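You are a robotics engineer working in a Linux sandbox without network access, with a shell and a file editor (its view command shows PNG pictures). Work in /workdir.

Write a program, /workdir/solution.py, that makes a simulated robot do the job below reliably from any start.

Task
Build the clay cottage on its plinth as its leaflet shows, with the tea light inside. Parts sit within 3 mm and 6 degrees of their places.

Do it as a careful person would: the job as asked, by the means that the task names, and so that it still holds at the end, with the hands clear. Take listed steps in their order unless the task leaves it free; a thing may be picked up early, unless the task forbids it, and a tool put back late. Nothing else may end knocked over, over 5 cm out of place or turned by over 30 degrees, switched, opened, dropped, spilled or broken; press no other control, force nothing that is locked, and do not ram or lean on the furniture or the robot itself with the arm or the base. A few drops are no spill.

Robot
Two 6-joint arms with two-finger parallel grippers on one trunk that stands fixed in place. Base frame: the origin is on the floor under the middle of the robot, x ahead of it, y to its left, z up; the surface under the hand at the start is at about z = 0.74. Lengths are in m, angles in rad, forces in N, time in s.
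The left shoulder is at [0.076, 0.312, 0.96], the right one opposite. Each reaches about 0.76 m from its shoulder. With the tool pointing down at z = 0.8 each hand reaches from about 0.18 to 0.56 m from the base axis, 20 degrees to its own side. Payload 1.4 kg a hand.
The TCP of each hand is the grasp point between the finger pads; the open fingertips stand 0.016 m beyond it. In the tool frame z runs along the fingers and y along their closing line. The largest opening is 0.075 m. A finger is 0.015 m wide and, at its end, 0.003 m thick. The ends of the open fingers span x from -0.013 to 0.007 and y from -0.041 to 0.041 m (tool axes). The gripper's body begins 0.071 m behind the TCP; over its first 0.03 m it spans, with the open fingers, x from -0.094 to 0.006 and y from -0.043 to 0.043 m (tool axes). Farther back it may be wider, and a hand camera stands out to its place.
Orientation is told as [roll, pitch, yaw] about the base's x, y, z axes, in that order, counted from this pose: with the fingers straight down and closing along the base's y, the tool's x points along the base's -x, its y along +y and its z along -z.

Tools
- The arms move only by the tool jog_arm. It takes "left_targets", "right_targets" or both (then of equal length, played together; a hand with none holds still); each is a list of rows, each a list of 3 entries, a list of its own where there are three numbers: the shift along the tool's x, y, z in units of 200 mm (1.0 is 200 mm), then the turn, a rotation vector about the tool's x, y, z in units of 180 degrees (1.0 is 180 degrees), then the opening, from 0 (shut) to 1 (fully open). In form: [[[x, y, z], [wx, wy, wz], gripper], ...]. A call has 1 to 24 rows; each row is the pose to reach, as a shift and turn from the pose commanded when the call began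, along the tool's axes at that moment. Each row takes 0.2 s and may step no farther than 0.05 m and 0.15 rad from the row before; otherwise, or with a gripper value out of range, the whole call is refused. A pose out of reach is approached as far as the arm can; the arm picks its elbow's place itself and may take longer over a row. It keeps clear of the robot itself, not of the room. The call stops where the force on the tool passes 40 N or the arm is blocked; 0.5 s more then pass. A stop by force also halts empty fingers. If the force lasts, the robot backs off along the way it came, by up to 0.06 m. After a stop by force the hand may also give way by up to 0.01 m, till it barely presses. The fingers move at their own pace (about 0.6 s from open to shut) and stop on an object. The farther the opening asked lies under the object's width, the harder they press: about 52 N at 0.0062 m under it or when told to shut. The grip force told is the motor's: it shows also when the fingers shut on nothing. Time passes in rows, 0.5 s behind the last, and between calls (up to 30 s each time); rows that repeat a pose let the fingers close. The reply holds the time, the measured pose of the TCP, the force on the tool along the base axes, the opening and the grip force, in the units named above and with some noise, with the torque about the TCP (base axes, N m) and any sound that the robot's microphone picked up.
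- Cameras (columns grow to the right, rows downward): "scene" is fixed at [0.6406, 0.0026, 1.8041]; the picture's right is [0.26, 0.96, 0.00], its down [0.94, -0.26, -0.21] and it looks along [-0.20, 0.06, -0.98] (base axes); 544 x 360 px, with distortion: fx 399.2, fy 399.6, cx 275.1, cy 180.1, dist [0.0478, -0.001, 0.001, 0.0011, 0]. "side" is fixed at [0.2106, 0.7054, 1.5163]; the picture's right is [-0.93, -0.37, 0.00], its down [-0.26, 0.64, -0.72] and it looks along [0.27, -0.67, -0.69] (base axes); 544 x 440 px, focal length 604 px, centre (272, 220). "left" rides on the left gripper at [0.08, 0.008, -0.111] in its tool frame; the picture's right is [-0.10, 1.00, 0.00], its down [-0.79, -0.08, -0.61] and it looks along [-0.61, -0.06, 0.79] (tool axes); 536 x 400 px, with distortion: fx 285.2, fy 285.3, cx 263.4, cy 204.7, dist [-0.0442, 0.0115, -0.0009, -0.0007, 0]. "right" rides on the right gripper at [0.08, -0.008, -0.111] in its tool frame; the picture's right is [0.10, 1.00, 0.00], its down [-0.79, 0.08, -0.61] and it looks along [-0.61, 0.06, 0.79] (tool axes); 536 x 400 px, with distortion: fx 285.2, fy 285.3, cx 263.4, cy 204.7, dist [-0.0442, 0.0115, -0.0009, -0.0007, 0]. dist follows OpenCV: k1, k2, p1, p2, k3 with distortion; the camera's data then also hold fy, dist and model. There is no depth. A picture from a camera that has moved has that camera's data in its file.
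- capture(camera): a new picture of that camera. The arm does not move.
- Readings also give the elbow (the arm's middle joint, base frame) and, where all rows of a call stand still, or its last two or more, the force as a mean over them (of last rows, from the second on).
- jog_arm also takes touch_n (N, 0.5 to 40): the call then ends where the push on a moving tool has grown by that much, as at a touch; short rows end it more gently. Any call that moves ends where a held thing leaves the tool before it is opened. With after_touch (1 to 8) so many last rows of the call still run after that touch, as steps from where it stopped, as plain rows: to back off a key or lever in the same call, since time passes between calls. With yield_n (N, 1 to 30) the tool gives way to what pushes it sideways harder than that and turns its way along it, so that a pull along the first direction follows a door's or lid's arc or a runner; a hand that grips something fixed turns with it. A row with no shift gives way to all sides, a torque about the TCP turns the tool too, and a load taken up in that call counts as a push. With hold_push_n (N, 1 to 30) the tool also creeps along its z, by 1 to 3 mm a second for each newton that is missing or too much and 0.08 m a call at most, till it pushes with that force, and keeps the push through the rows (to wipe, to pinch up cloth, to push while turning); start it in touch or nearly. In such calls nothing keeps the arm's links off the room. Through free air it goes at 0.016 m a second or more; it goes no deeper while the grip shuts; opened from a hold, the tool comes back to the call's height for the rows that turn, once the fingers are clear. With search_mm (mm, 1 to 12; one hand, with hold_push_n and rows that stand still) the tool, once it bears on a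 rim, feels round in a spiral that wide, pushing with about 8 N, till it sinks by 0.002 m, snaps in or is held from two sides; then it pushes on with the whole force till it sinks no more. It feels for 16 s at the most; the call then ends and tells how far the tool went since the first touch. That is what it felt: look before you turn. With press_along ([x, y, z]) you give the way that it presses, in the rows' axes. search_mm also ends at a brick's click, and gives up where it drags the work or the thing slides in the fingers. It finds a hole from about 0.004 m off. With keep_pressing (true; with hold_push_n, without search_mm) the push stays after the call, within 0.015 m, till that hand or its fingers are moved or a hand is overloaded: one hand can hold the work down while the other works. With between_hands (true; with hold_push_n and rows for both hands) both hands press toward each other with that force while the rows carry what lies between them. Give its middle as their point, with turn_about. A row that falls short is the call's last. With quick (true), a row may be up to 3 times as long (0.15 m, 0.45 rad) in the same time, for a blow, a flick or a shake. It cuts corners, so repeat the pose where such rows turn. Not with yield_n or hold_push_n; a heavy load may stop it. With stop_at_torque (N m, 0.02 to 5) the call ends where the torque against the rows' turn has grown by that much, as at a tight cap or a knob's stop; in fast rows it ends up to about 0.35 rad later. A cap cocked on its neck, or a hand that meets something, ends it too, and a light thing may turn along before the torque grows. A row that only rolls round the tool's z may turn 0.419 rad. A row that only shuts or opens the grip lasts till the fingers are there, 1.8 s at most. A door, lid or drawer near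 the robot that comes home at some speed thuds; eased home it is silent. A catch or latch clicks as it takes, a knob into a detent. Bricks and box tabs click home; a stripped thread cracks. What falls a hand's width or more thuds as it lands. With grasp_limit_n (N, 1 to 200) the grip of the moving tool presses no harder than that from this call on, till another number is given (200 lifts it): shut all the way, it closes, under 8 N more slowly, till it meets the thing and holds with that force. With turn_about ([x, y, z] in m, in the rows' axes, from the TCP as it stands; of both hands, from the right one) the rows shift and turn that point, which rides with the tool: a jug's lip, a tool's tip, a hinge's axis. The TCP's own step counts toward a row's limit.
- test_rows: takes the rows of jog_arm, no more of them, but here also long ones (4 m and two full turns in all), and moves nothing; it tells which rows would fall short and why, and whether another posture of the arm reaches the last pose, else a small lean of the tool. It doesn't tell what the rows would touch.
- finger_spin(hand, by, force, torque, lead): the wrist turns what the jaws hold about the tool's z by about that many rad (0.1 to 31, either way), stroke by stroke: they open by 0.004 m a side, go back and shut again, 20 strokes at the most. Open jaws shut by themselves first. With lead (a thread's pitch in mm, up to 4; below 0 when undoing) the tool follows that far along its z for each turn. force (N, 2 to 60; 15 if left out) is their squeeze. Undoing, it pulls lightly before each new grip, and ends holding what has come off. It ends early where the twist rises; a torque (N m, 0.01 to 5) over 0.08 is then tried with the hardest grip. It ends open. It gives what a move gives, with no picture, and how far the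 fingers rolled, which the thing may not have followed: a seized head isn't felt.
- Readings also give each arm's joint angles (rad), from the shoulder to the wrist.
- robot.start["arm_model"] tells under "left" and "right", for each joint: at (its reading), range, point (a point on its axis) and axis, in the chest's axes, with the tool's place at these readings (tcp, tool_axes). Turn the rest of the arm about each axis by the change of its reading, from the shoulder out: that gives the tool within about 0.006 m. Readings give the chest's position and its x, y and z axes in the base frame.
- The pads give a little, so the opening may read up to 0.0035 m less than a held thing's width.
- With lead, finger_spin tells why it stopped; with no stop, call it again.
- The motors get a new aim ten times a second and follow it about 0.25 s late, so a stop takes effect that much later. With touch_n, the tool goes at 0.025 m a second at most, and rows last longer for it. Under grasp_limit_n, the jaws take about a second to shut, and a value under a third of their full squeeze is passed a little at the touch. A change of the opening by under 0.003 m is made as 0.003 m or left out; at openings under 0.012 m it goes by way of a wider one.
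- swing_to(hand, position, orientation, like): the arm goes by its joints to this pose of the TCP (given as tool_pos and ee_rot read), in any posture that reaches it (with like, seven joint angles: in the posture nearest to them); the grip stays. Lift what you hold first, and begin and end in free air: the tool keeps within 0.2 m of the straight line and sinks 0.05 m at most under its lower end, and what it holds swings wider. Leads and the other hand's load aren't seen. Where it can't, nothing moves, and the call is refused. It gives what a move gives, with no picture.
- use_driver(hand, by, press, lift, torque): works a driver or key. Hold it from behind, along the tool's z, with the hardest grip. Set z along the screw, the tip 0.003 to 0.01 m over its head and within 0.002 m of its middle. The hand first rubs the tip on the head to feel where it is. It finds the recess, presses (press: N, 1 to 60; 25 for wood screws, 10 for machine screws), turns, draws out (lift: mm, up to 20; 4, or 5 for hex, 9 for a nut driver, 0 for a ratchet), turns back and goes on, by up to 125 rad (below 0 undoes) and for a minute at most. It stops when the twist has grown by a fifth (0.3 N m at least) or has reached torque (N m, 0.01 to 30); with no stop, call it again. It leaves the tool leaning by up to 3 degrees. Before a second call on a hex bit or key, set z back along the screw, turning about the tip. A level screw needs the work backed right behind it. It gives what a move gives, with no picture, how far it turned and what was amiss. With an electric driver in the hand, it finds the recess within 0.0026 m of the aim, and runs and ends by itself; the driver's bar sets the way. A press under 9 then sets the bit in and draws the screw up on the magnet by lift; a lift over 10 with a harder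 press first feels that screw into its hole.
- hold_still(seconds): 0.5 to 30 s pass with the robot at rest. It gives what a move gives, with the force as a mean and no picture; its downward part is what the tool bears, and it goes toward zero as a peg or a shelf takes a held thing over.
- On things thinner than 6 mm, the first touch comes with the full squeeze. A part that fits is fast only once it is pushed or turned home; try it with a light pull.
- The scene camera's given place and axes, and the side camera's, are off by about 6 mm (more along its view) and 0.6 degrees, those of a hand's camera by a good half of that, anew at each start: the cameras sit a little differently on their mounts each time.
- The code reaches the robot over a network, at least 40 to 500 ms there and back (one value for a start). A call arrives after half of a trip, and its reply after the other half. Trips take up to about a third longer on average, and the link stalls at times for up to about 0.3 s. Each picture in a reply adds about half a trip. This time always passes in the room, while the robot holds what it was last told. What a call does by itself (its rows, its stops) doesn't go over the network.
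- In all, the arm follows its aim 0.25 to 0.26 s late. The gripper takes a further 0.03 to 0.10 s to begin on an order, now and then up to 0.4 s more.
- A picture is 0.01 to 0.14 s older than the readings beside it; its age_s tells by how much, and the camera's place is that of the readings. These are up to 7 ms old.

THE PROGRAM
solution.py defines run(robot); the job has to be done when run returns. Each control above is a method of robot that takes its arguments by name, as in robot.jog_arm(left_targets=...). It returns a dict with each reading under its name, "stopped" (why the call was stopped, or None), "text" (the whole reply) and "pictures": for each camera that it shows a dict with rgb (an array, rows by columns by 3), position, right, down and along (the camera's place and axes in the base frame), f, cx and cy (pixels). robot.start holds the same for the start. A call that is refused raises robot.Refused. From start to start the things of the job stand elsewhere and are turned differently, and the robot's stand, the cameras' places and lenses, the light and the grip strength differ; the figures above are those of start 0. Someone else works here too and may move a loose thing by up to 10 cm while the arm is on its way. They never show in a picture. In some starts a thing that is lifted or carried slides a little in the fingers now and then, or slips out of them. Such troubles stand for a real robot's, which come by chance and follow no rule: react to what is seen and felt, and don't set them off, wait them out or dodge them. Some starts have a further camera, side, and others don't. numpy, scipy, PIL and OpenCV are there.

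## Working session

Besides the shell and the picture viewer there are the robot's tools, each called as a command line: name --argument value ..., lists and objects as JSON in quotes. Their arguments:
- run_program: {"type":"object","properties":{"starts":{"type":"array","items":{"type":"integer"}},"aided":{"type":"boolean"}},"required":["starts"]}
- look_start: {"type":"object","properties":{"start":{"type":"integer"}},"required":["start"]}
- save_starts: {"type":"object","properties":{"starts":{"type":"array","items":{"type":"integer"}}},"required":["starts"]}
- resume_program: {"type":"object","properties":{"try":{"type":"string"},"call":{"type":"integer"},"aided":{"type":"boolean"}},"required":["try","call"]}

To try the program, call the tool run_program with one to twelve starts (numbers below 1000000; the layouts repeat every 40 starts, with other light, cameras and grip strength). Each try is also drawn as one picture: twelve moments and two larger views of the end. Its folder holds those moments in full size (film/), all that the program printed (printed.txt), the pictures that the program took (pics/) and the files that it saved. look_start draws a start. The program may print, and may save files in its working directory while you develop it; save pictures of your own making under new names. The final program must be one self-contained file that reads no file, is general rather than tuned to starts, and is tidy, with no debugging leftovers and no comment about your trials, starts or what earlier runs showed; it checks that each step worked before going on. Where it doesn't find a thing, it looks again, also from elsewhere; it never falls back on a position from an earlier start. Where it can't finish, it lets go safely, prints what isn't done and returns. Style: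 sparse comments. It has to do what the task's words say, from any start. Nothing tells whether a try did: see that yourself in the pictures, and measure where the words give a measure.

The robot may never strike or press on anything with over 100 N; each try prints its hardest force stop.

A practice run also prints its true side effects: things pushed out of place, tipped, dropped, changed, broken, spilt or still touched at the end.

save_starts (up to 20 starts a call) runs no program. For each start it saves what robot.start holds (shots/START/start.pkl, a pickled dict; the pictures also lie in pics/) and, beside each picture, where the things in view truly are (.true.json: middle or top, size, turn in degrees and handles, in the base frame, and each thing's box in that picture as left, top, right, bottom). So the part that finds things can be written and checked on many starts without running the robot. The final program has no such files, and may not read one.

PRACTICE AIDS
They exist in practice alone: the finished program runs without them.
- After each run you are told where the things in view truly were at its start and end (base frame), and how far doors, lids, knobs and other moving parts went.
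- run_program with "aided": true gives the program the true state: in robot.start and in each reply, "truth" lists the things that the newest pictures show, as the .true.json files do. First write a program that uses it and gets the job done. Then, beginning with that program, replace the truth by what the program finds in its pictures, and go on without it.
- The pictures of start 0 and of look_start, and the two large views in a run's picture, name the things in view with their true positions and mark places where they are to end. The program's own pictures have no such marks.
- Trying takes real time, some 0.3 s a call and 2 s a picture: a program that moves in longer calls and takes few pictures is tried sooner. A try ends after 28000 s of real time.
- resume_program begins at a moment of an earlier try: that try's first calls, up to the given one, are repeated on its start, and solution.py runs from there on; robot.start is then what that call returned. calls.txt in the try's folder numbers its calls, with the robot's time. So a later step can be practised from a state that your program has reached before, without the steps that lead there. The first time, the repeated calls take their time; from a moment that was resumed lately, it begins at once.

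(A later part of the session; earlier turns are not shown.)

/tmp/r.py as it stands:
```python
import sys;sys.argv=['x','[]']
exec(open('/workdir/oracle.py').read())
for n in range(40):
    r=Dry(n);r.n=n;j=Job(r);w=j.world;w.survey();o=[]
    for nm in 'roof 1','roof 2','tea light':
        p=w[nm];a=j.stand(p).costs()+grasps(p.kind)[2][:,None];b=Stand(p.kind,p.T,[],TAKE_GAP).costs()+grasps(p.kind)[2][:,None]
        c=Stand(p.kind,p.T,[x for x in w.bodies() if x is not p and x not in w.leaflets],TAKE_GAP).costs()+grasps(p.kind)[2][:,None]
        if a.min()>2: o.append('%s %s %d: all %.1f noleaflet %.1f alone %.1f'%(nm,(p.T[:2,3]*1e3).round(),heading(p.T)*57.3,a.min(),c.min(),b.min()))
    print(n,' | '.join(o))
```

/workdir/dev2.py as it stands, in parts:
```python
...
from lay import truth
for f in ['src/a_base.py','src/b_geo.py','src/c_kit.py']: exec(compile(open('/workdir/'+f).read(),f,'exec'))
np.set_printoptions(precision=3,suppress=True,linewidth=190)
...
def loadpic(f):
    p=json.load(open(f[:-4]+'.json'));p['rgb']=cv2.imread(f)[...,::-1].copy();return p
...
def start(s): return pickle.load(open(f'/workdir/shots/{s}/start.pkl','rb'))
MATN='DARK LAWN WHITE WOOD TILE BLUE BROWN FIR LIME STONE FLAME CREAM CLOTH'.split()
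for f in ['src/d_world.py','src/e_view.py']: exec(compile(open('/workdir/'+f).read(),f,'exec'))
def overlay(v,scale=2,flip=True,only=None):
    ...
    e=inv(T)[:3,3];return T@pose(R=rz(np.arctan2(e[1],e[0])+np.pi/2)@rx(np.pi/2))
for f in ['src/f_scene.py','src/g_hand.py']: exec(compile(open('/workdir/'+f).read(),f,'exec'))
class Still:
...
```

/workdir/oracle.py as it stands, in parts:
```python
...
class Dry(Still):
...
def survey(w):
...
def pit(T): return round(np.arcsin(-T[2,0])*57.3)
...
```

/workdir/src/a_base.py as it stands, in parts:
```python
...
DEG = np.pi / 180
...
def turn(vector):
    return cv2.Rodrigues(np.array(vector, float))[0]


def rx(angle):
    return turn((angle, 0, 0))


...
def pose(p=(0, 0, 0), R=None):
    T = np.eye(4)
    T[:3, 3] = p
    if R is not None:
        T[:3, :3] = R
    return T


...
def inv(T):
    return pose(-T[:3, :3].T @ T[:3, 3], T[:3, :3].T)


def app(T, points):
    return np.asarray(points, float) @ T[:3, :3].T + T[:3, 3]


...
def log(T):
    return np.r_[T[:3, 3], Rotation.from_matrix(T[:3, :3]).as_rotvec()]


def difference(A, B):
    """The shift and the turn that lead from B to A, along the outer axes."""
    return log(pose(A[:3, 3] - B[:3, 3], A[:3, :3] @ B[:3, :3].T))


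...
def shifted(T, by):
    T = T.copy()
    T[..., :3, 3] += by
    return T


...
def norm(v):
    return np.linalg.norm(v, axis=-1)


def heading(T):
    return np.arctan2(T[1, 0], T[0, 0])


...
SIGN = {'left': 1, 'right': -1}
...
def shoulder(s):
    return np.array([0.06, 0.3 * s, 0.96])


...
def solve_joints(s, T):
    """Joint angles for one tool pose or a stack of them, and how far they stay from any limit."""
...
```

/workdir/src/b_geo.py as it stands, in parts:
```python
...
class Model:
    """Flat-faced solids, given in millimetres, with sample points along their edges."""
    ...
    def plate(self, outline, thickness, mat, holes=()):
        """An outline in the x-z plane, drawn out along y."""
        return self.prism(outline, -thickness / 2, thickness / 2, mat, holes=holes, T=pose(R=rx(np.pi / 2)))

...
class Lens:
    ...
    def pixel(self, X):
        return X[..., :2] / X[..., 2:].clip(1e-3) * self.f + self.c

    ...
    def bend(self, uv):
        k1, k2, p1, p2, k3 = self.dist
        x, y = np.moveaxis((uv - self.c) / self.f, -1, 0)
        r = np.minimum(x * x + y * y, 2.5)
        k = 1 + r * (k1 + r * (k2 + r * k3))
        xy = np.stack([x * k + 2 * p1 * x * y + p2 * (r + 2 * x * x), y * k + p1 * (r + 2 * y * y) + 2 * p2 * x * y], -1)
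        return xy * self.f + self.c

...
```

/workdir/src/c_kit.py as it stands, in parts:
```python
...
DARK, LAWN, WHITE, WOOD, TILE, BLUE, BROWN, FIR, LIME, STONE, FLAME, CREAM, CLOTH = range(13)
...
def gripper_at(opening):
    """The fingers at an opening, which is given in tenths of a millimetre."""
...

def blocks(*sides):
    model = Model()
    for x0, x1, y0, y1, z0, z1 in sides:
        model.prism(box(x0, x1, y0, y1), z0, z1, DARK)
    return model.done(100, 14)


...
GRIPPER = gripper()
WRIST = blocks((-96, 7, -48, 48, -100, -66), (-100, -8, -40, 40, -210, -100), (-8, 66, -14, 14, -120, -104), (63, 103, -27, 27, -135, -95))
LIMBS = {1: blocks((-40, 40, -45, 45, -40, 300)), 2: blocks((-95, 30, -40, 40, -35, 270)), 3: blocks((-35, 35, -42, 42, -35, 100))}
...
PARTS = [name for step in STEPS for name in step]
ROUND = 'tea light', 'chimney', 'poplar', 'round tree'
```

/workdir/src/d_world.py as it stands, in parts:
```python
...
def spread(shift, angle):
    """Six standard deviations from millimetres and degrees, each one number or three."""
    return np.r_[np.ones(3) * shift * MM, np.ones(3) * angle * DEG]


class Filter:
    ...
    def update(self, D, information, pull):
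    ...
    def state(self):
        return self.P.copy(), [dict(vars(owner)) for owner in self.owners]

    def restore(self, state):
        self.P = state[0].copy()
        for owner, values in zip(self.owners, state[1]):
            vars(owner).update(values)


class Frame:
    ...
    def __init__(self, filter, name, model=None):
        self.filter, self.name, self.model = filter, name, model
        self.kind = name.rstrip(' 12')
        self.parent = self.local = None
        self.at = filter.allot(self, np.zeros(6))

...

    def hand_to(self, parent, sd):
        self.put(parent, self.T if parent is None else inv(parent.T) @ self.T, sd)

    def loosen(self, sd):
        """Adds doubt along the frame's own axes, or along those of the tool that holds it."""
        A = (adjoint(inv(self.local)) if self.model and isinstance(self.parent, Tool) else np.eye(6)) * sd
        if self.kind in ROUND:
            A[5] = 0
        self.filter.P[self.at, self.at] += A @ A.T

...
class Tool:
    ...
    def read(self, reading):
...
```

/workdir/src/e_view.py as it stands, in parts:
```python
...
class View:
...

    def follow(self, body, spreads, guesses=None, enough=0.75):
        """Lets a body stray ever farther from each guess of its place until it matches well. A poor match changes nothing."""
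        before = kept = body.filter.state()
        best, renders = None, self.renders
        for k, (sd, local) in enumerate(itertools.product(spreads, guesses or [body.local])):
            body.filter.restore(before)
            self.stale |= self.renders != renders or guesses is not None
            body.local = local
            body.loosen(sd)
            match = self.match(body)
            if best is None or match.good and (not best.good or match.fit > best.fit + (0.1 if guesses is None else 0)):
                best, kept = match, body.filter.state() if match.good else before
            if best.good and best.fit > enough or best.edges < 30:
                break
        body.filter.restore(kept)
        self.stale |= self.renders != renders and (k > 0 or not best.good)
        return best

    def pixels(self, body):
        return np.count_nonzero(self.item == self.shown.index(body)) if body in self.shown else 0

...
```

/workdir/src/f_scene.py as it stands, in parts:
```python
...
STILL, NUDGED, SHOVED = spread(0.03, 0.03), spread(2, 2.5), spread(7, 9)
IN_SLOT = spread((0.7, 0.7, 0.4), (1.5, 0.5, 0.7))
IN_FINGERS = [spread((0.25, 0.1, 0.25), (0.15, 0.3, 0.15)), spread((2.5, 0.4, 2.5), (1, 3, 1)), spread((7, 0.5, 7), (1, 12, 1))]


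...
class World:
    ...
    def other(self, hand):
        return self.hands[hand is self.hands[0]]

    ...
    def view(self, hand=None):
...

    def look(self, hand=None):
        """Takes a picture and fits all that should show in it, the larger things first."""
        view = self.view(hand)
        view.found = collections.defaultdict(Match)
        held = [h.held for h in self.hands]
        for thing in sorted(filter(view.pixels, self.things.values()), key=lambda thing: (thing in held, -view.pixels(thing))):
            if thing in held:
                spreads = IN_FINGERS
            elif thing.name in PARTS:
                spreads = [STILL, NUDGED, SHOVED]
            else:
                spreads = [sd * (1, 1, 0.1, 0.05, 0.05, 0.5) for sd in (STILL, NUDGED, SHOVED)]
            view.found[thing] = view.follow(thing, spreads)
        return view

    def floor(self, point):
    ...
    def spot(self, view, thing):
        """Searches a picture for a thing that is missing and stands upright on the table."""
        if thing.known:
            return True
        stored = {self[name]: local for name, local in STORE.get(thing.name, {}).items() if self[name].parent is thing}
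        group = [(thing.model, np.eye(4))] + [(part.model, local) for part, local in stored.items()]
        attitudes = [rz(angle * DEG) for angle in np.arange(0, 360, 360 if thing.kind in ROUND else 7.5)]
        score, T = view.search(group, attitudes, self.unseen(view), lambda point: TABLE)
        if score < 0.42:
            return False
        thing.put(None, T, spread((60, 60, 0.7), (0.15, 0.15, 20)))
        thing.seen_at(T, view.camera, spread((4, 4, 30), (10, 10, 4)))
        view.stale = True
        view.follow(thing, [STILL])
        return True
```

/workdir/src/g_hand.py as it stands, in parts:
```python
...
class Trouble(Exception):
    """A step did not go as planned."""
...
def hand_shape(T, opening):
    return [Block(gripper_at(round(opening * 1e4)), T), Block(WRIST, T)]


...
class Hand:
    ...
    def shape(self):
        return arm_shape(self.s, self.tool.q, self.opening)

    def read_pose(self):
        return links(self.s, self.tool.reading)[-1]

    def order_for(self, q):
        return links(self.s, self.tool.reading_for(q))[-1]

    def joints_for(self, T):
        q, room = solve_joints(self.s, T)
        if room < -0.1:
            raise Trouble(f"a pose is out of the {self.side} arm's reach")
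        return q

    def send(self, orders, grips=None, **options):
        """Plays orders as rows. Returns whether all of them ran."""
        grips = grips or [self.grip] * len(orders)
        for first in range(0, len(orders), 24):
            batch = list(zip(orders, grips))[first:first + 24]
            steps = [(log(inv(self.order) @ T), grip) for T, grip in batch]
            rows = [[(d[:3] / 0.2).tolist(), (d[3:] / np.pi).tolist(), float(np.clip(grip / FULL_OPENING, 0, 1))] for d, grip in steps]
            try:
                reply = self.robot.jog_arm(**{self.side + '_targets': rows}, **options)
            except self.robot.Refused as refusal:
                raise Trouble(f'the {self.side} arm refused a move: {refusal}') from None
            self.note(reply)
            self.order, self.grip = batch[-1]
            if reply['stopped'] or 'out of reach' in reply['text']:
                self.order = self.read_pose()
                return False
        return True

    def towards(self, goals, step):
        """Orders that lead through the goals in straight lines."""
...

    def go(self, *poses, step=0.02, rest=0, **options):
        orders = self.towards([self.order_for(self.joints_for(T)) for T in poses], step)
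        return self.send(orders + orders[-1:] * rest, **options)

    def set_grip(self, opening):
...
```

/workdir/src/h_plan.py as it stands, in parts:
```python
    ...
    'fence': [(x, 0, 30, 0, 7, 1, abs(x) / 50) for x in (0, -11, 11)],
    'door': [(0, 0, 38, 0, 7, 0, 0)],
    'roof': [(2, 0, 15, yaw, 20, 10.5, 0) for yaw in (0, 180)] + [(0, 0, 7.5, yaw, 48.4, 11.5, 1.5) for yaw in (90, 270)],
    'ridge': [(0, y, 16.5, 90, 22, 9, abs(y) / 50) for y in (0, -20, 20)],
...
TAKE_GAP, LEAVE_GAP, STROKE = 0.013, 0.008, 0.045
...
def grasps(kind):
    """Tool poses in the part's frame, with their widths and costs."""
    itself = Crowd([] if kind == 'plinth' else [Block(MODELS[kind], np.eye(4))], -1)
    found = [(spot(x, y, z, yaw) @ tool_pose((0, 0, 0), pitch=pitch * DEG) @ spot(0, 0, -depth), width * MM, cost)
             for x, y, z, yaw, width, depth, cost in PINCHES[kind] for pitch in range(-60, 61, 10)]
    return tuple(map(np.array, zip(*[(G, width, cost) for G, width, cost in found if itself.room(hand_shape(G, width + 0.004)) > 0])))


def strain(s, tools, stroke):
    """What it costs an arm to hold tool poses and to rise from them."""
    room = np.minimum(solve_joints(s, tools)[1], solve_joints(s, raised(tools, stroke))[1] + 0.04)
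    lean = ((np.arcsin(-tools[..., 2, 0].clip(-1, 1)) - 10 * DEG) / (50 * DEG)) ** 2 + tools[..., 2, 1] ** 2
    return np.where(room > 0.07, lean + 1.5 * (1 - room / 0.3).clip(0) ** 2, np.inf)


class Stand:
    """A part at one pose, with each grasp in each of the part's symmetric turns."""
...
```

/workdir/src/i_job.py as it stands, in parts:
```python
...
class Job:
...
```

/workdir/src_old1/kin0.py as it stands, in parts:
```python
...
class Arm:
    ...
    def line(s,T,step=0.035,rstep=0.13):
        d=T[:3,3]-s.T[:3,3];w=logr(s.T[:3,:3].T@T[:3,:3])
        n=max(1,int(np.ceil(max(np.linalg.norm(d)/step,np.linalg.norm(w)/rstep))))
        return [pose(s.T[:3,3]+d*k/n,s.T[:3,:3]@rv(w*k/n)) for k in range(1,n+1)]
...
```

```bash
cd /workdir && cut -c1-150 runs/012_start38/log.txt | sed -n '28,110p'; ls runs/012_start38/pics | head -5
```

```text
 128 TROUBLE in grasp the tea light is not where it was
 128 LOCATE tea light True
 144   #19 L  [1.2, -0.6, 0.5] PL:604/0.98/1.00 tea:156/0.00/0.00 0.4s
 152   #20 S  [1.1, 2.7, 0.0] PL:1212/0.91/1.00 MOVED w1[-0.5 -8.2 0.7 -8.6 1.7 0.9] MOVED w2[-0.8 -8.1 0.4 -8.3 1.8 1.9] MOVED r2[1.6 -0.0 0.6 -0.0 0
 162   #21 L  [-1.1, 3.2, 0.7] tea:157/0.94/0.98 PL:11/0.00/1.00 0.1s
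 162   found tea light [216.  17. 740.] 0
 162 GRASP tea light right cost 0.1 pitch 10 [216.  17. 740.] take [-0. -2. 22.]
 179   #22 R to[-16.1 -0.4 -97.7 0.3 0.2 0.3] [0.2, -1.2, -1.0] PL:877/0.94/1.00 tea:159/0.97/0.99 0.2s
 181   #23 R to[-9.3 -0.8 -45.4 0.4 0.0 0.3] [0.6, 0.2, 1.4] PL:727/0.95/1.00 tea:160/0.95/1.00 gD:30/0.10/1.00 0.4s
 182   #24 R to[-5.6 -0.8 -24.4 0.4 0.1 0.3] [-1.3, -2.2, 1.0] PL:623/0.96/1.00 tea:157/0.93/0.98 MOVED gD[-3.0 -0.4 0.5 0.8 0.4 9.9] MOVED w2[1.9 0.8
 184   #25 R to[-2.9 -1.1 -1.9 0.5 0.0 0.2] [0.7, 0.8, 0.7] PL:483/0.94/1.00 tea:153/0.94/0.99 MOVED gD[1.3 2.6 -3.9 0.2 -2.9 -4.7] MOVED w2[2.1 -0.4 
 186   #26 R to[-1.8 0.0 -1.0 0.2 -0.0 0.1] [1.0, 2.2, -0.7] PL:472/0.94/1.00 tea:155/0.90/0.99 MOVED w2[-0.1 -0.5 0.1 1.0 0.4 1.7] 0.3s
 188   gripped 36.4 of 38.0
 190   #27 R  [-0.7, -1.2, -1.2] PL:758/0.94/1.00 gD:62/0.16/1.00 tea:114/0.94/0.98 MOVED w2[3.6 1.3 1.3 0.3 -0.1 -14.3] 0.6s
 192 PLACE tea light in hand [-0.3 -1.2 -1.2 0.4 0.1 0.0]
 196   #28 R  [-1.5, -4.0, 0.0] PL:761/0.90/1.00 tea:116/0.94/0.98 MOVED gD[0.5 -0.6 2.3 -0.7 2.4 -4.5] MOVED w1[4.5 5.2 2.0 8.2 -1.9 0.7] MOVED w2[-5
 207   #29 R at[2.4 1.4 24.3 0.6 -0.3 -0.1] [1.6, 2.4, 0.0] PL:584/0.95/1.00 tea:115/0.94/0.99 0.2s
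 207   #30 L at[2.3 1.1 24.7 0.1 -0.2 -0.1] [1.6, 2.4, 0.0] PL:822/0.95/1.00 tea:106/0.73/0.99 0.5s
 210   #31 R at[2.7 1.6 12.4 0.6 -0.4 -0.1] [0.9, 1.4, 0.3] PL:563/0.94/1.00 tea:115/0.94/0.99 0.1s
 210   #32 L at[2.6 1.3 12.7 0.3 -0.3 -0.1] [0.9, 1.4, 0.3] PL:763/0.97/1.00 tea:104/0.88/1.00 0.2s
 212   #33 R at[2.4 0.8 5.3 0.6 -0.3 -0.1] [-0.5, -0.5, 2.6] PL:557/0.93/1.00 tea:115/0.94/0.98 0.1s
 212   #34 L at[2.4 0.6 5.5 0.4 -0.2 -0.1] [-0.5, -0.5, 2.6] PL:737/0.97/1.00 tea:102/0.91/1.00 0.2s
 214   #35 R at[1.6 -1.2 5.5 0.1 -0.1 -0.1] [0.5, 0.4, -0.7] PL:549/0.95/1.00 tea:115/0.94/0.98 0.1s
 214   #36 L at[1.5 -1.4 5.7 -0.0 -0.0 -0.0] [0.5, 0.4, -0.7] PL:742/0.98/1.00 tea:103/0.84/1.00 0.2s
 216   #37 R at[2.3 0.6 5.4 0.7 -0.3 -0.1] [0.4, 0.3, 4.5] PL:557/0.94/1.00 tea:115/0.94/0.99 0.1s
 216   #38 L at[2.2 0.4 5.6 0.5 -0.2 -0.1] [0.4, 0.3, 4.5] PL:741/0.98/1.00 tea:102/0.90/1.00 0.2s
 218   #39 R at[1.6 -0.7 6.8 0.2 -0.2 -0.0] [-0.9, -1.2, 0.0] PL:546/0.95/1.00 tea:115/0.94/0.99 0.1s
 218   #40 L at[1.6 -0.8 7.0 0.3 -0.1 -0.0] [-0.9, -1.2, 0.0] PL:743/0.98/1.00 tea:102/0.80/1.00 0.2s
 220   #41 R at[1.9 0.4 5.5 0.1 -0.2 -0.1] [-1.2, -1.6, 2.1] PL:557/0.95/1.00 tea:115/0.92/0.98 0.1s
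 220   #42 L at[1.9 0.2 5.6 -0.1 -0.2 -0.1] [-1.2, -1.6, 2.1] PL:738/0.97/1.00 tea:101/0.91/1.00 0.2s
 222   #43 R at[1.5 0.4 7.2 -0.2 -0.2 -0.0] [0.9, 0.4, -0.6] PL:555/0.95/1.00 tea:115/0.94/0.99 0.1s
 222   #44 L at[1.5 0.3 7.3 -0.3 -0.2 -0.0] [0.9, 0.4, -0.6] PL:742/0.96/1.00 tea:102/0.86/1.00 0.2s
 224   #45 R at[2.4 3.2 5.6 0.3 -0.4 -0.0] [-0.3, 1.1, 3.1] PL:563/0.93/1.00 tea:115/0.96/0.99 0.1s
 224   #46 L at[2.3 2.9 5.8 0.2 -0.3 -0.0] [-0.3, 1.1, 3.1] PL:725/0.95/1.00 tea:101/0.91/1.00 0.2s
 226   #47 R at[0.8 -0.5 4.6 -0.3 -0.1 -0.1] [2.9, 4.3, 0.6] PL:561/0.94/1.00 tea:115/0.93/0.98 0.1s
 226   #48 L at[0.7 -0.6 4.7 -0.5 -0.0 -0.1] [2.9, 4.3, 0.6] PL:738/0.97/1.00 tea:102/0.95/1.00 0.2s
 228   #49 R at[0.7 0.3 0.7 -0.1 -0.1 -0.1] [-1.6, -2.7, 2.3] PL:555/0.94/1.00 tea:89/0.90/0.99 0.1s
 228   #50 L at[0.6 0.1 1.1 0.1 -0.1 -0.1] [-1.6, -2.7, 2.3] PL:727/0.96/1.00 tea:73/0.95/1.00 0.2s
 228   release
 233   #51 R at[0.8 0.1 0.9 0.2 -0.0 -0.1] [-1.6, -2.8, -1.3] PL:721/0.98/1.00 tea:144/0.93/0.99 0.2s
 233   #52 L at[0.8 0.0 0.9 0.1 -0.1 -0.1] [-1.6, -2.8, -1.3] PL:805/0.95/1.00 tea:116/0.97/1.00 0.2s
 233 DONE tea light [0.8 0.0 0.9 0.1 -0.1 -0.1] True
 233 GRASP doorway gable left cost 0.1 pitch 9 [460. 385. 744.] take [ 0.  0. 68.]
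 246   #53 L to[-1.7 -2.6 -50.5 0.2 0.9 0.3] [2.0, 0.6, -0.3] SB:92/0.99/1.00 gD:230/0.87/0.99 MOVED gD[1.5 -0.6 0.5 0.4 -0.0 -0.7] MOVED w1[-3.3 2.8 
 247   #54 L to[-3.0 -1.5 -45.1 0.2 0.5 0.2] [3.2, 0.5, 0.7] SB:88/1.00/1.00 gD:211/0.89/1.00 0.1s
 248   #55 L to[-1.4 -2.5 -27.0 0.8 0.6 -0.0] [0.7, -0.5, 0.0] SB:84/1.00/1.00 gD:206/0.89/1.00 0.1s
 250   #56 L to[2.4 -2.0 -3.6 1.0 0.8 -0.1] [-0.5, -1.2, 0.6] SB:70/0.99/1.00 gD:210/0.81/1.00 0.4s
 251   #57 L to[2.2 -1.1 -1.0 0.5 0.8 -0.1] [-3.6, -0.7, -0.1] SB:68/1.00/1.00 gD:204/0.83/1.00 0.3s
 253   #58 L to[1.1 -1.2 -0.2 0.5 0.4 -0.1] [-3.7, -1.0, 0.0] SB:62/1.00/1.00 gD:191/0.88/1.00 0.3s
 254   gripped 7.1 of 8.0
 256   #59 L  [0.1, 0.1, -1.2] gD:170/0.84/0.99 0.1s
 258 PLACE doorway gable in hand [-1.0 -0.5 0.6 -0.3 0.3 0.2]
 278   #60 L at[1.3 1.3 98.2 0.2 -0.3 0.4] [-1.9, 1.8, -1.6] PL:625/0.96/1.00 gD:170/0.88/0.99 0.2s
 291   #61 L at[-0.4 -0.4 24.3 0.1 -0.0 -0.0] [-1.2, 1.0, -0.4] PL:592/0.92/1.00 gD:163/0.90/0.99 0.2s
 291   #62 R at[0.1 -0.6 24.4 -0.0 -0.0 -0.0] [-1.2, 1.0, -0.4] PL:685/0.94/1.00 gD:327/0.87/0.99 MOVED w2[-1.2 0.8 -1.0 -0.2 -0.4 0.4] MOVED chi[1.2 
 293   #63 L at[-0.2 -0.2 13.3 0.2 0.1 -0.0] [-0.8, 1.2, -0.1] PL:585/0.92/0.99 gD:168/0.95/0.99 0.1s
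 293   #64 R at[0.2 -0.3 13.5 0.1 0.0 -0.1] [-0.8, 1.2, -0.1] PL:655/0.92/1.00 gD:322/0.85/0.99 0.6s
 296   #65 L at[-0.2 -0.2 1.3 0.1 0.1 0.0] [0.2, 1.0, -0.6] PL:577/0.91/0.99 gD:113/0.95/0.99 0.2s
 296   #66 R at[0.3 -0.3 1.3 0.0 -0.1 -0.0] [0.2, 1.0, -0.6] PL:634/0.94/1.00 gD:275/0.79/0.98 0.7s
 296   release
 300   #67 L at[0.6 3.0 1.5 -3.6 -0.2 -1.3] [2.2, -2.0, -0.3] PL:573/0.86/1.00 gD:171/0.96/0.97 MOVED gD[0.3 3.2 0.2 -3.6 -0.1 -1.3] 0.5s
 300   #68 R at[-0.3 1.9 -0.1 -4.3 0.3 -1.0] [2.2, -2.0, -0.3] PL:622/0.95/1.00 gD:371/0.85/0.94 MOVED gD[-0.9 -1.0 -1.7 -0.7 0.5 0.3] 0.6s
 300 DONE doorway gable [-0.3 1.9 -0.1 -4.3 0.3 -1.0] False
 300 GRASP doorway gable right cost 0.5 pitch 10 [377.  69. 745.] take [ 0.  0. 68.]
 318   #69 R at[0.5 -0.2 -0.2 -5.9 -0.2 -0.2] [-0.2, -0.7, 0.5] PL:631/0.90/1.00 gD:313/0.89/0.98 MOVED gD[0.9 -2.1 -0.2 -1.6 -0.6 0.8] 0.1s
 319   #70 R at[0.7 -0.3 -0.2 -6.0 -0.2 -0.1] [1.5, 2.1, 1.3] PL:582/0.93/1.00 gD:283/0.91/1.00 0.2s
 321   #71 R at[0.9 -0.4 -0.2 -6.0 -0.3 -0.1] [1.5, 2.2, 0.4] PL:547/0.92/0.99 gD:244/0.90/1.00 0.1s
 322   #72 R at[1.1 -0.4 -0.2 -6.1 -0.4 -0.0] [0.2, 0.2, 1.0] PL:501/0.93/1.00 gD:239/0.90/0.97 0.1s
 323   #73 R at[1.2 -0.5 -0.2 -6.1 -0.5 -0.0] [-0.1, -0.3, 0.9] PL:496/0.92/1.00 gD:246/0.85/0.97 0.1s
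 325   gripped 7.3 of 8.0
 327   #74 R at[-3.3 1.9 36.6 -4.7 0.8 0.1] [0.0, -0.1, -1.2] PL:601/0.95/1.00 gD:187/0.78/0.99 MOVED gD[-1.6 0.9 -0.4 0.7 0.5 0.4] 0.2s
 328 PLACE doorway gable in hand [-1.5 0.9 -1.4 0.7 0.6 0.4]
 330   #75 R at[0.8 -0.1 96.6 -0.3 -0.1 -0.2] [-4.6, -3.9, -1.0] PL:663/0.96/1.00 gD:194/0.86/0.99 0.2s
 342   #76 R at[-1.2 -1.3 21.6 -0.3 0.3 -0.5] [1.7, 1.7, 0.1] PL:609/0.94/1.00 gD:190/0.91/0.99 0.1s
 342   #77 L at[-1.9 -1.6 21.7 -0.6 0.5 -0.5] [1.7, 1.7, 0.1] PL:523/0.94/0.99 gD:341/0.88/0.99 0.3s
 344   #78 R at[0.5 -1.0 14.7 -0.3 -0.2 -0.6] [0.1, 0.6, -0.8] PL:589/0.95/1.00 gD:193/0.94/0.99 0.2s
 344   #79 L at[-0.2 -1.1 14.6 -0.3 0.1 -0.4] [0.1, 0.6, -0.8] PL:520/0.91/0.99 gD:334/0.92/0.98 0.2s
 347   #80 R at[-0.3 -0.0 2.0 -0.2 -0.1 -0.5] [-0.3, -1.0, 0.0] PL:587/0.93/0.99 gD:151/0.92/0.99 0.2s
 347   #81 L at[-0.5 -0.2 1.8 -0.4 -0.0 -0.4] [-0.3, -1.0, 0.0] PL:498/0.95/0.99 gD:292/0.88/0.98 0.1s
 347   release
 351   #82 R at[0.1 -0.3 1.8 -0.1 -0.1 -0.2] [1.3, 0.9, 0.2] PL:608/0.93/1.00 gD:172/0.86/0.99 0.2s
 351   #83 L at[0.2 -0.4 0.1 -0.2 0.2 -0.2] [1.3, 0.9, 0.2] PL:491/0.97/0.99 gD:391/0.88/0.94 MOVED gD[0.1 -0.1 -1.6 -0.1 0.3 0.1] 0.1s
 351 DONE doorway gable [0.2 -0.4 0.1 -0.2 0.2 -0.2] True
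000_left.json
000_left.png
000_right.json
000_right.png
000_scene.json
```

```bash
cd /workdir && cat > replay.py <<'E'
exec(open('/workdir/dev2.py').read())
for f in ['src/h_plan.py','src/i_job.py']: exec(compile(open('/workdir/'+f).read(),f,'exec'))
class Rep(Still):
    def capture(s,camera): return {'pictures':{camera:s.pic}}
_logs={}
def load(run,n,when='before'):
    """world as it was at picture n of a run; returns job, hand"""
    if run not in _logs: _logs[run]=pickle.load(open(f'/workdir/runs/{run}/log.pkl','rb'))
    e=[x for x in _logs[run] if x['n']==n][0];r=Rep(0);r.pic=loadpic(glob.glob(f'/workdir/runs/{run}/pics/{n-3:03d}_*.png')[0] if False else sorted(glob.glob(f'/workdir/runs/{run}/pics/*.png'))[n-(0 if len(glob.glob(f'/workdir/runs/{run}/pics/000_*.png'))==4 else 1)])
    r.start['pictures']['scene']=loadpic(f'/workdir/runs/{run}/pics/000_scene.png')
    j=Job(r);w=j.world;st=e[when];w.filter.P=np.float64(e['before']['P']);w.top=st['top']
    tools={'tool%d'%h.s:h.tool for h in w.hands}
    for k,o in enumerate(w.filter.owners):
        if isinstance(o,Frame):
            p,l=st['frames'][o.name+str(k)];o.local=l;o.parent=None if p is None else tools.get(p) or w[p]
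    for h,t,(op,held,cl) in zip(w.hands,st['tools'],st['hands']):
        vars(h.tool).update(t);h.opening=op;h.body.model=gripper_at(round(op*1e4));h.held=w[held] if held else None
        if cl is not None: h.camera.cloth=cl
    return j,{h.side:h for h in w.hands}.get(e['side']),e
def wire(v,blocks,im,scale=2,col=(0,255,255),flip=True):
    if flip: im=im[::-1,::-1].copy()
    for b in blocks:
        V=app(inv(v.camera.T)@b.T,b.model.verts);uv=v.lens.bend(v.lens.pixel(V))
        for a,c in {tuple(x) for x in b.model.ends}:
            if min(V[a,2],V[c,2])>0.03: cv2.line(im,tuple(np.int32((uv[a]+.5)*scale)),tuple(np.int32((uv[c]+.5)*scale)),col,1,cv2.LINE_AA)
    return im[::-1,::-1].copy() if flip else im
E
cat > /tmp/a.py <<'E'
exec(open('/workdir/replay.py').read())
ims=[]
for n in 64,79,48,83:
    j,h,e=load('012_start38',n,'after');w=j.world;v=w.view(h);v.image=255*(v.image/255)**0.6
    im=cv2.resize(np.uint8(v.image[::-1,::-1,::-1]),None,fx=1.5,fy=1.5,interpolation=cv2.INTER_CUBIC)
    ims.append(wire(v,w.other(h).shape()[1:2],im,1.5))
cv2.imwrite('/tmp/o.png',np.vstack([np.hstack(ims[:2]),np.hstack(ims[2:])]))
E
python3 /tmp/a.py
```

```text
(no output)
```

View /tmp/o.png

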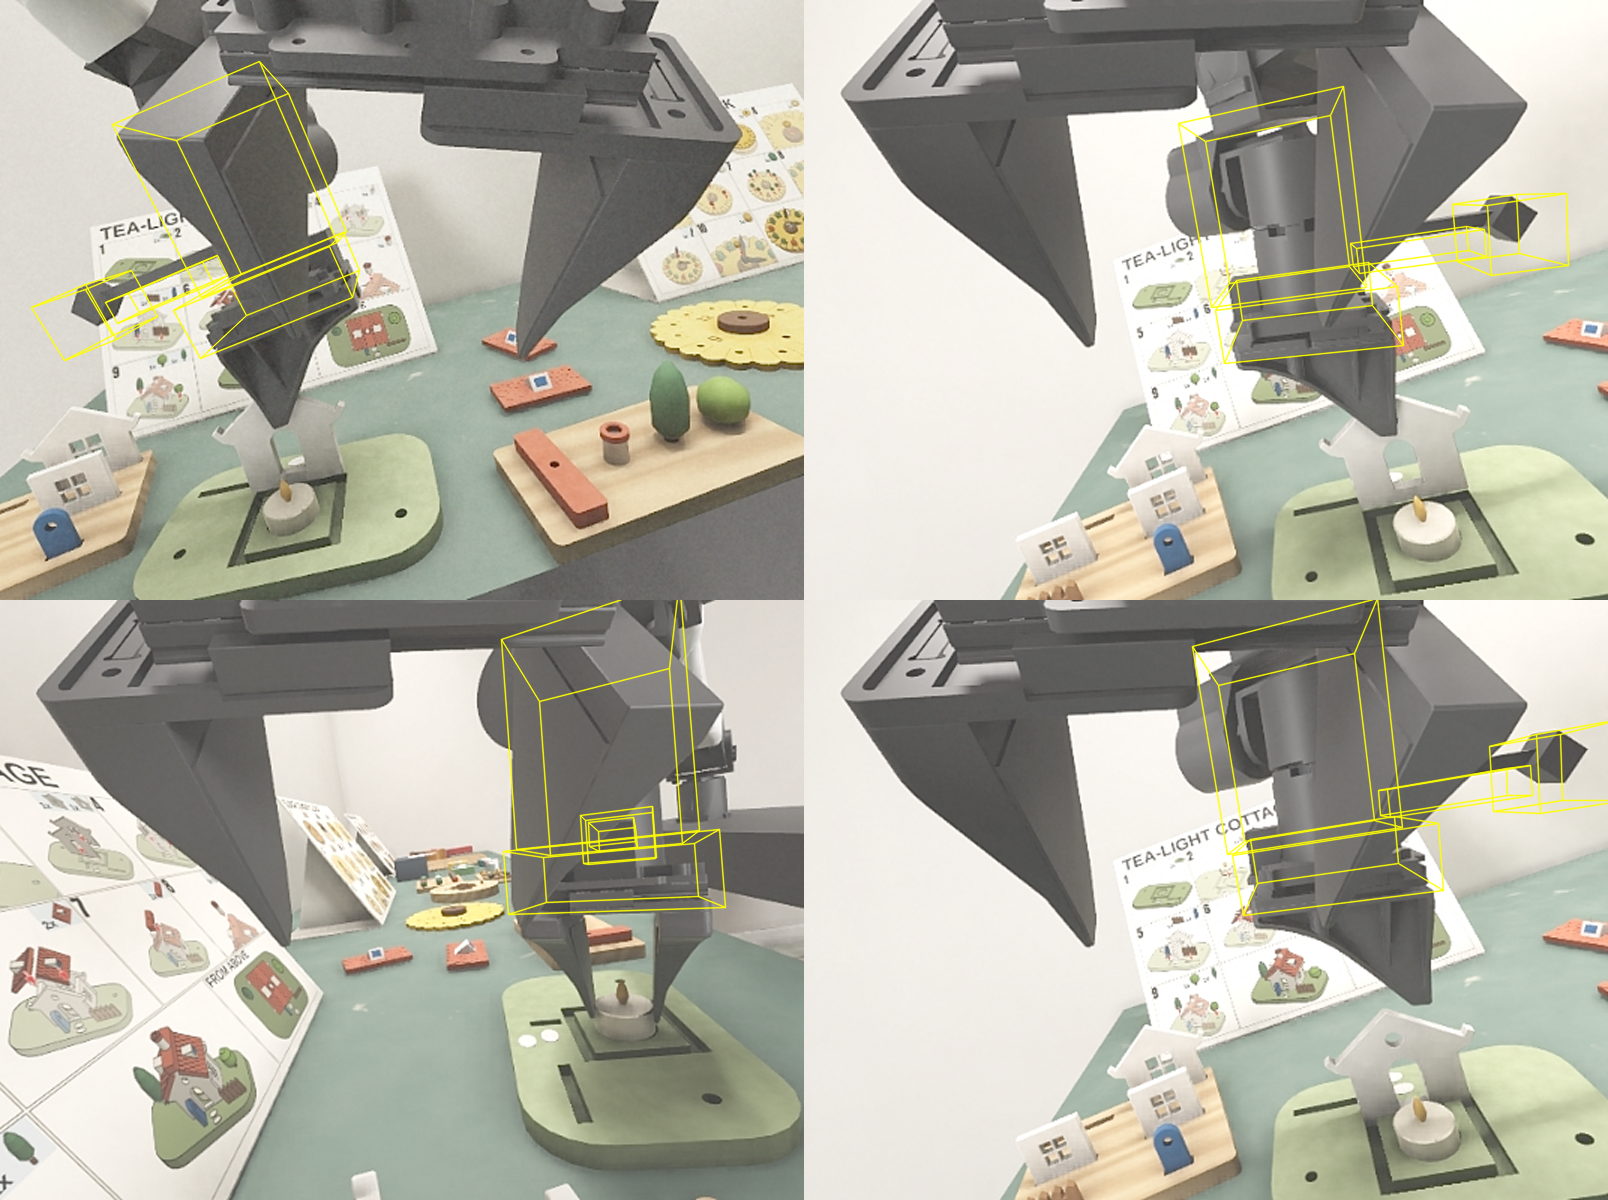

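```bash
cd /workdir && cp -r src src_old2 && python3 - <<'E'
import re
p='src/c_kit.py';s=open(p).read()
s=s.replace('''def blocks(*sides):
    model = Model()
    for''','''def blocks(*sides, model=None):
    model = model or Model()
    for''')
s=s.replace('''WRIST = blocks((-96, 7, -48, 48, -100, -66), (-100, -8, -40, 40, -210, -100), (-8, 66, -14, 14, -120, -104), (63, 103, -27, 27, -135, -95))''',
'''WRIST = blocks((-96, 7, -48, 48, -100, -66), (-100, -8, -40, 40, -210, -100), (-8, 76, -14, 14, -128, -110),
               model=Model().plate([(69, -117), (88, -104), (99, -118), (82, -133)], 50, DARK))''')
open(p,'w').write(s)
p='src/h_plan.py';s=open(p).read()
s=s.replace("""    'door': [(0, 0, 38, 0, 7, 0, 0)],""","""    'door': [(0, 0, 38, 0, 7, 0, 0), (5, 0, 37, 0, 7, 3, 0.4), (-5, 0, 37, 0, 7, 3, 0.4)],""")
s=s.replace("""[(0, 0, 7.5, yaw, 48.4, 11.5, 1.5) for yaw in (90, 270)],""","""[
        (0, y, z, yaw, 48.4, 11.5, 0.5 + z / 8 + abs(y) / 60) for yaw in (90, 270) for y in (0, -34, 34) for z in (6, 7.5)],""")
s=s.replace("for pitch in range(-60, 61, 10)]","for pitch in np.linspace(-60, 60, 17)]")
open(p,'w').write(s)
E
python3 /tmp/r.py 2>&1 | grep ':'
```

```text
1 roof 1 [642.  65.] 9: all inf noleaflet inf alone inf
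9 roof 1 [672. -97.] 72: all 2.3 noleaflet 2.3 alone 2.2 | roof 2 [ 679. -210.] -81: all 2.3 noleaflet 2.3 alone 1.8
10 roof 1 [650. -68.] 62: all 2.6 noleaflet 2.6 alone 2.2
19 roof 1 [ 734. -277.] 15: all inf noleaflet inf alone inf
28 roof 1 [ 761. -376.] 126: all inf noleaflet inf alone inf
31 roof 2 [ 670. -165.] -115: all 2.1 noleaflet 2.1 alone 2.0
32 roof 2 [ 754. -181.] 81: all inf noleaflet inf alone 2.8
39 roof 1 [652. -19.] -17: all 2.9 noleaflet 2.9 alone 2.8 | roof 2 [ 752. -237.] 20: all inf noleaflet inf alone inf
```

```bash
cd /workdir && cat > /tmp/r2.py <<'E'
import sys;sys.argv=['x','[]']
exec(open('/workdir/oracle.py').read())
for n,nm in (1,'roof 1'),(19,'roof 1'),(28,'roof 1'),(32,'roof 2'),(39,'roof 2'):
    r=Dry(n);r.n=n;j=Job(r);w=j.world;w.survey();p=w[nm];print(n,p.T[:3,3],heading(p.T)*57.3)
    s=Stand(p.kind,p.T,[],TAKE_GAP);out=[]
    for h,sg in enumerate(SIGN.values()):
        q,room=solve_joints(sg,s.tools[:,0])
        for g in range(len(room)):
            T=s.tools[g,0];best=None
            for d in np.arange(0,0.15,0.004):
                inward=np.r_[(shoulder(sg)-T[:3,3])[:2],0];inward/=norm(inward)
                if np.isfinite(strain(sg,shifted(T,inward*d),STROKE)): best=d;break
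            if best is not None: out.append((round(best*1e3),h,int(pit(T)),round(s.widths[g]*1e3),round(s.flat.room(hand_shape(T,0.06))*1e3,1),(s.G[g][:3,3]*1e3).round().tolist()))
    for o in sorted(out)[:5]: print('   ',o)
E
python3 /tmp/r2.py
```

```text
1 [0.642 0.065 0.74 ] 9.000662952534757
    (0, 0, 60, 48, np.float64(-15.0), [0.0, 44.0, 12.0])
    (0, 0, 60, 48, np.float64(-13.5), [0.0, 44.0, 13.0])
    (4, 0, -60, 48, np.float64(-42.4), [0.0, 44.0, 12.0])
    (4, 0, -60, 48, np.float64(-40.9), [0.0, 44.0, 13.0])
    (4, 0, 38, 20, np.float64(8.3), [-4.0, 0.0, 23.0])
19 [ 0.734 -0.277  0.74 ] 15.00110492089126
    (36, 1, 38, 20, np.float64(8.3), [-4.0, 0.0, 23.0])
    (68, 1, 30, 20, np.float64(8.7), [-3.0, 0.0, 24.0])
    (100, 1, 23, 20, np.float64(9.2), [-2.0, 0.0, 25.0])
    (128, 1, 45, 48, np.float64(-0.3), [0.0, -26.0, 14.0])
    (128, 1, 45, 48, np.float64(-0.3), [0.0, 8.0, 14.0])
28 [ 0.761 -0.376  0.74 ] 126.00928133548659
    (12, 1, 60, 48, np.float64(-15.0), [0.0, 44.0, 12.0])
    (12, 1, 60, 48, np.float64(-13.5), [0.0, 44.0, 13.0])
    (28, 1, 53, 48, np.float64(-0.5), [0.0, 43.0, 13.0])
    (28, 1, 53, 48, np.float64(1.0), [0.0, 43.0, 15.0])
    (32, 1, 60, 48, np.float64(-15.0), [0.0, 10.0, 12.0])
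32 [ 0.754 -0.181  0.74 ] 81.00596657281281
    (0, 1, 53, 48, np.float64(-0.5), [0.0, 43.0, 13.0])
    (0, 1, 53, 48, np.float64(1.0), [0.0, 43.0, 15.0])
    (0, 1, 60, 48, np.float64(-15.0), [0.0, 10.0, 12.0])
    (0, 1, 60, 48, np.float64(-15.0), [0.0, 44.0, 12.0])
    (0, 1, 60, 48, np.float64(-13.5), [0.0, 10.0, 13.0])
39 [ 0.752 -0.237  0.74 ] 20.001473227855016
    (56, 1, 38, 20, np.float64(8.3), [-4.0, 0.0, 23.0])
    (88, 1, 30, 20, np.float64(8.7), [-3.0, 0.0, 24.0])
    (120, 1, 23, 20, np.float64(9.2), [-2.0, 0.0, 25.0])
    (140, 1, 60, 48, np.float64(-15.0), [0.0, -24.0, 12.0])
    (140, 1, 60, 48, np.float64(-13.5), [0.0, -24.0, 13.0])
```

```bash
cd /workdir && python3 - <<'E'
def sub(p,a,b,n=1):
    s=open(p).read();assert s.count(a)>=1,(p,a);open(p,'w').write(s.replace(a,b) if n==0 else s.replace(a,b,n))
# view.follow takes trials
sub('src/e_view.py','''    def follow(self, body, spreads, guesses=None, enough=0.75):
        """Lets a body stray ever farther from each guess of its place until it matches well. A poor match changes nothing."""
        before = kept = body.filter.state()
        best, renders = None, self.renders
        for k, (sd, local) in enumerate(itertools.product(spreads, guesses or [body.local])):
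            body.filter.restore(before)
            self.stale |= self.renders != renders or guesses is not None
            body.local = local
            body.loosen(sd)
            match = self.match(body)
            if best is None or match.good and (not best.good or match.fit > best.fit + (0.1 if guesses is None else 0)):
                best, kept = match, body.filter.state() if match.good else before
            if best.good and best.fit > enough or best.edges < 30:
                break
        body.filter.restore(kept)
        self.stale |= self.renders != renders and (k > 0 or not best.good)
        return best
''','''    def follow(self, body, trials, enough=0.78, proof=0.1):
        """Tries a body with ever more doubt, or moved as guessed, until it matches well. A poor match changes nothing."""
        before = kept = body.filter.state()
        best, renders = None, self.renders
        for k, (sd, *guess) in enumerate(trials):
            body.filter.restore(before)
            self.stale |= self.renders != renders or bool(guess)
            if guess:
                body.local = body.local @ guess[0]
            body.loosen(sd)
            match = self.match(body)
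            if best is None or match.good and match.fit > max(best.fit + proof * best.good, 0.65):
                best, kept = match, body.filter.state() if match.good else before
            if best.good and best.fit > enough or best.edges < 30:
                break
        body.filter.restore(kept)
        self.stale |= self.renders != renders and (k > 0 or not best.good)
        return best
''')
sub('src/f_scene.py','''IN_FINGERS = [spread((0.25, 0.1, 0.25), (0.15, 0.3, 0.15)), spread((2.5, 0.4, 2.5), (1, 3, 1)), spread((7, 0.5, 7), (1, 12, 1))]
''','''IN_FINGERS = spread((0.25, 0.1, 0.25), (0.15, 0.3, 0.15)), spread((2.5, 0.4, 2.5), (1, 3, 1)), spread((7, 0.5, 7), (1, 12, 1))
''')
sub('src/f_scene.py','''    def look(self, hand=None):
        """Takes a picture and fits all that should show in it, the larger things first."""
        view = self.view(hand)
        view.found = collections.defaultdict(Match)
        held = [h.held for h in self.hands]
        for thing in sorted(filter(view.pixels, self.things.values()), key=lambda thing: (thing in held, -view.pixels(thing))):
            if thing in held:
                spreads = IN_FINGERS
            elif thing.name in PARTS:
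                spreads = [STILL, NUDGED, SHOVED]
            else:
                spreads = [sd * (1, 1, 0.1, 0.05, 0.05, 0.5) for sd in (STILL, NUDGED, SHOVED)]
            view.found[thing] = view.follow(thing, spreads)
        return view
''','''    def strays(self, thing):
        """The ways in which a thing may have moved, from the slightest on."""
        if isinstance(thing.parent, Tool):
            return [(sd,) for sd in IN_FINGERS]
        if thing.parent is None:
            upright = np.abs(thing.T[2, :3])
            return [(STILL,)] + [(sd * np.r_[1.1 - upright, 0.05 + upright / 2],) for sd in (NUDGED, SHOVED)]
        leans = [(IN_SLOT, pose(R=rx(angle * DEG))) for angle in (-5, 5) if thing.kind in PLATES]
        return [(STILL,), (NUDGED,), *leans, (SHOVED,)]

    def look(self, hand=None, focus=()):
        """Takes a picture and fits all that should show in it, the larger things first. Only those in focus may have moved."""
        view = self.view(hand)
        view.found = collections.defaultdict(Match)
        held = [h.held for h in self.hands]
        for thing in sorted(filter(view.pixels, self.things.values()), key=lambda thing: (thing in held, -view.pixels(thing))):
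            view.found[thing] = view.follow(thing, self.strays(thing) if thing in held or thing in focus else [(STILL,)])
        return view
''')
sub('src/f_scene.py','view.follow(thing, [STILL])','view.follow(thing, [(STILL,)])')
sub('src/c_kit.py',"ROUND = 'tea light',","PLATES = 'doorway gable', 'window gable', 'wall', 'fence', 'door'\nROUND = 'tea light',")
# hand
sub('src/g_hand.py','''            self.order, self.grip = batch[-1]
            if reply['stopped'] or 'out of reach' in reply['text']:
                self.order = self.read_pose()
                return False
        return True
''','''            whole = not reply['stopped'] and 'out of reach' not in reply['text']
            self.order, self.grip = batch[-1][0] if whole else self.read_pose(), batch[-1][1]
            if self.held and self.opening < self.width - 0.005:
                part, self.held = self.held, None
                part.lose()
                raise Trouble(f'the {part.kind} slipped out of the fingers')
            if not whole:
                return False
        return True
''')
sub('src/g_hand.py','''    def go(self, *poses, step=0.02, rest=0, **options):
        orders = self.towards([self.order_for(self.joints_for(T)) for T in poses], step)
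        return self.send(orders + orders[-1:] * rest, **options)
''','''    def go(self, *poses, step=0.02, mend=0.5):
        """Moves in straight lines, making up for a share of what the arm now lags behind its order."""
        lag = difference(self.read_pose(), self.order) * mend
        self.order = pose(self.order[:3, 3] + lag[:3], turn(lag[3:]) @ self.order[:3, :3])
        return self.send(self.towards([self.order_for(self.joints_for(T)) for T in poses], step))
''')
sub('src/g_hand.py','''    def send(self, orders, grips=None, **options):''','''    def send(self, orders, grips=None):''')
sub('src/g_hand.py',"'_targets': rows}, **options)","'_targets': rows})")
sub('src/d_world.py','''    def hand_to(self, parent, sd):''','''    def lose(self):
        self.last_seen = self.T[:3, 3] if self.known else self.last_seen
        self.parent = self.local = None

    def hand_to(self, parent, sd):''')
sub('src/d_world.py','''        self.parent = self.local = None
        self.at''','''        self.parent = self.local = self.last_seen = None
        self.at''')
sub('src/h_plan.py',"[(2, 0, 15, yaw, 20, 10.5, 0) for yaw in (0, 180)]","[(2, 0, z, yaw, 20, 10.5, cost) for yaw in (0, 180) for z, cost in [(15, 0), (17, 0.5)]]")
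E
grep -n "def route" -A62 src/g_hand.py | head -5
```

```text
109:    def route(self, goal, margin=0.02):
110-        """Joint waypoints to a posture, over everything that stands in the way."""
111-        start, rng = self.tool.q, self.world.rng
112-        crowd = self.world.crowd([self.held], self.world.other(self).shape())
113-        unknown = Crowd([], CRUISE - margin)
```

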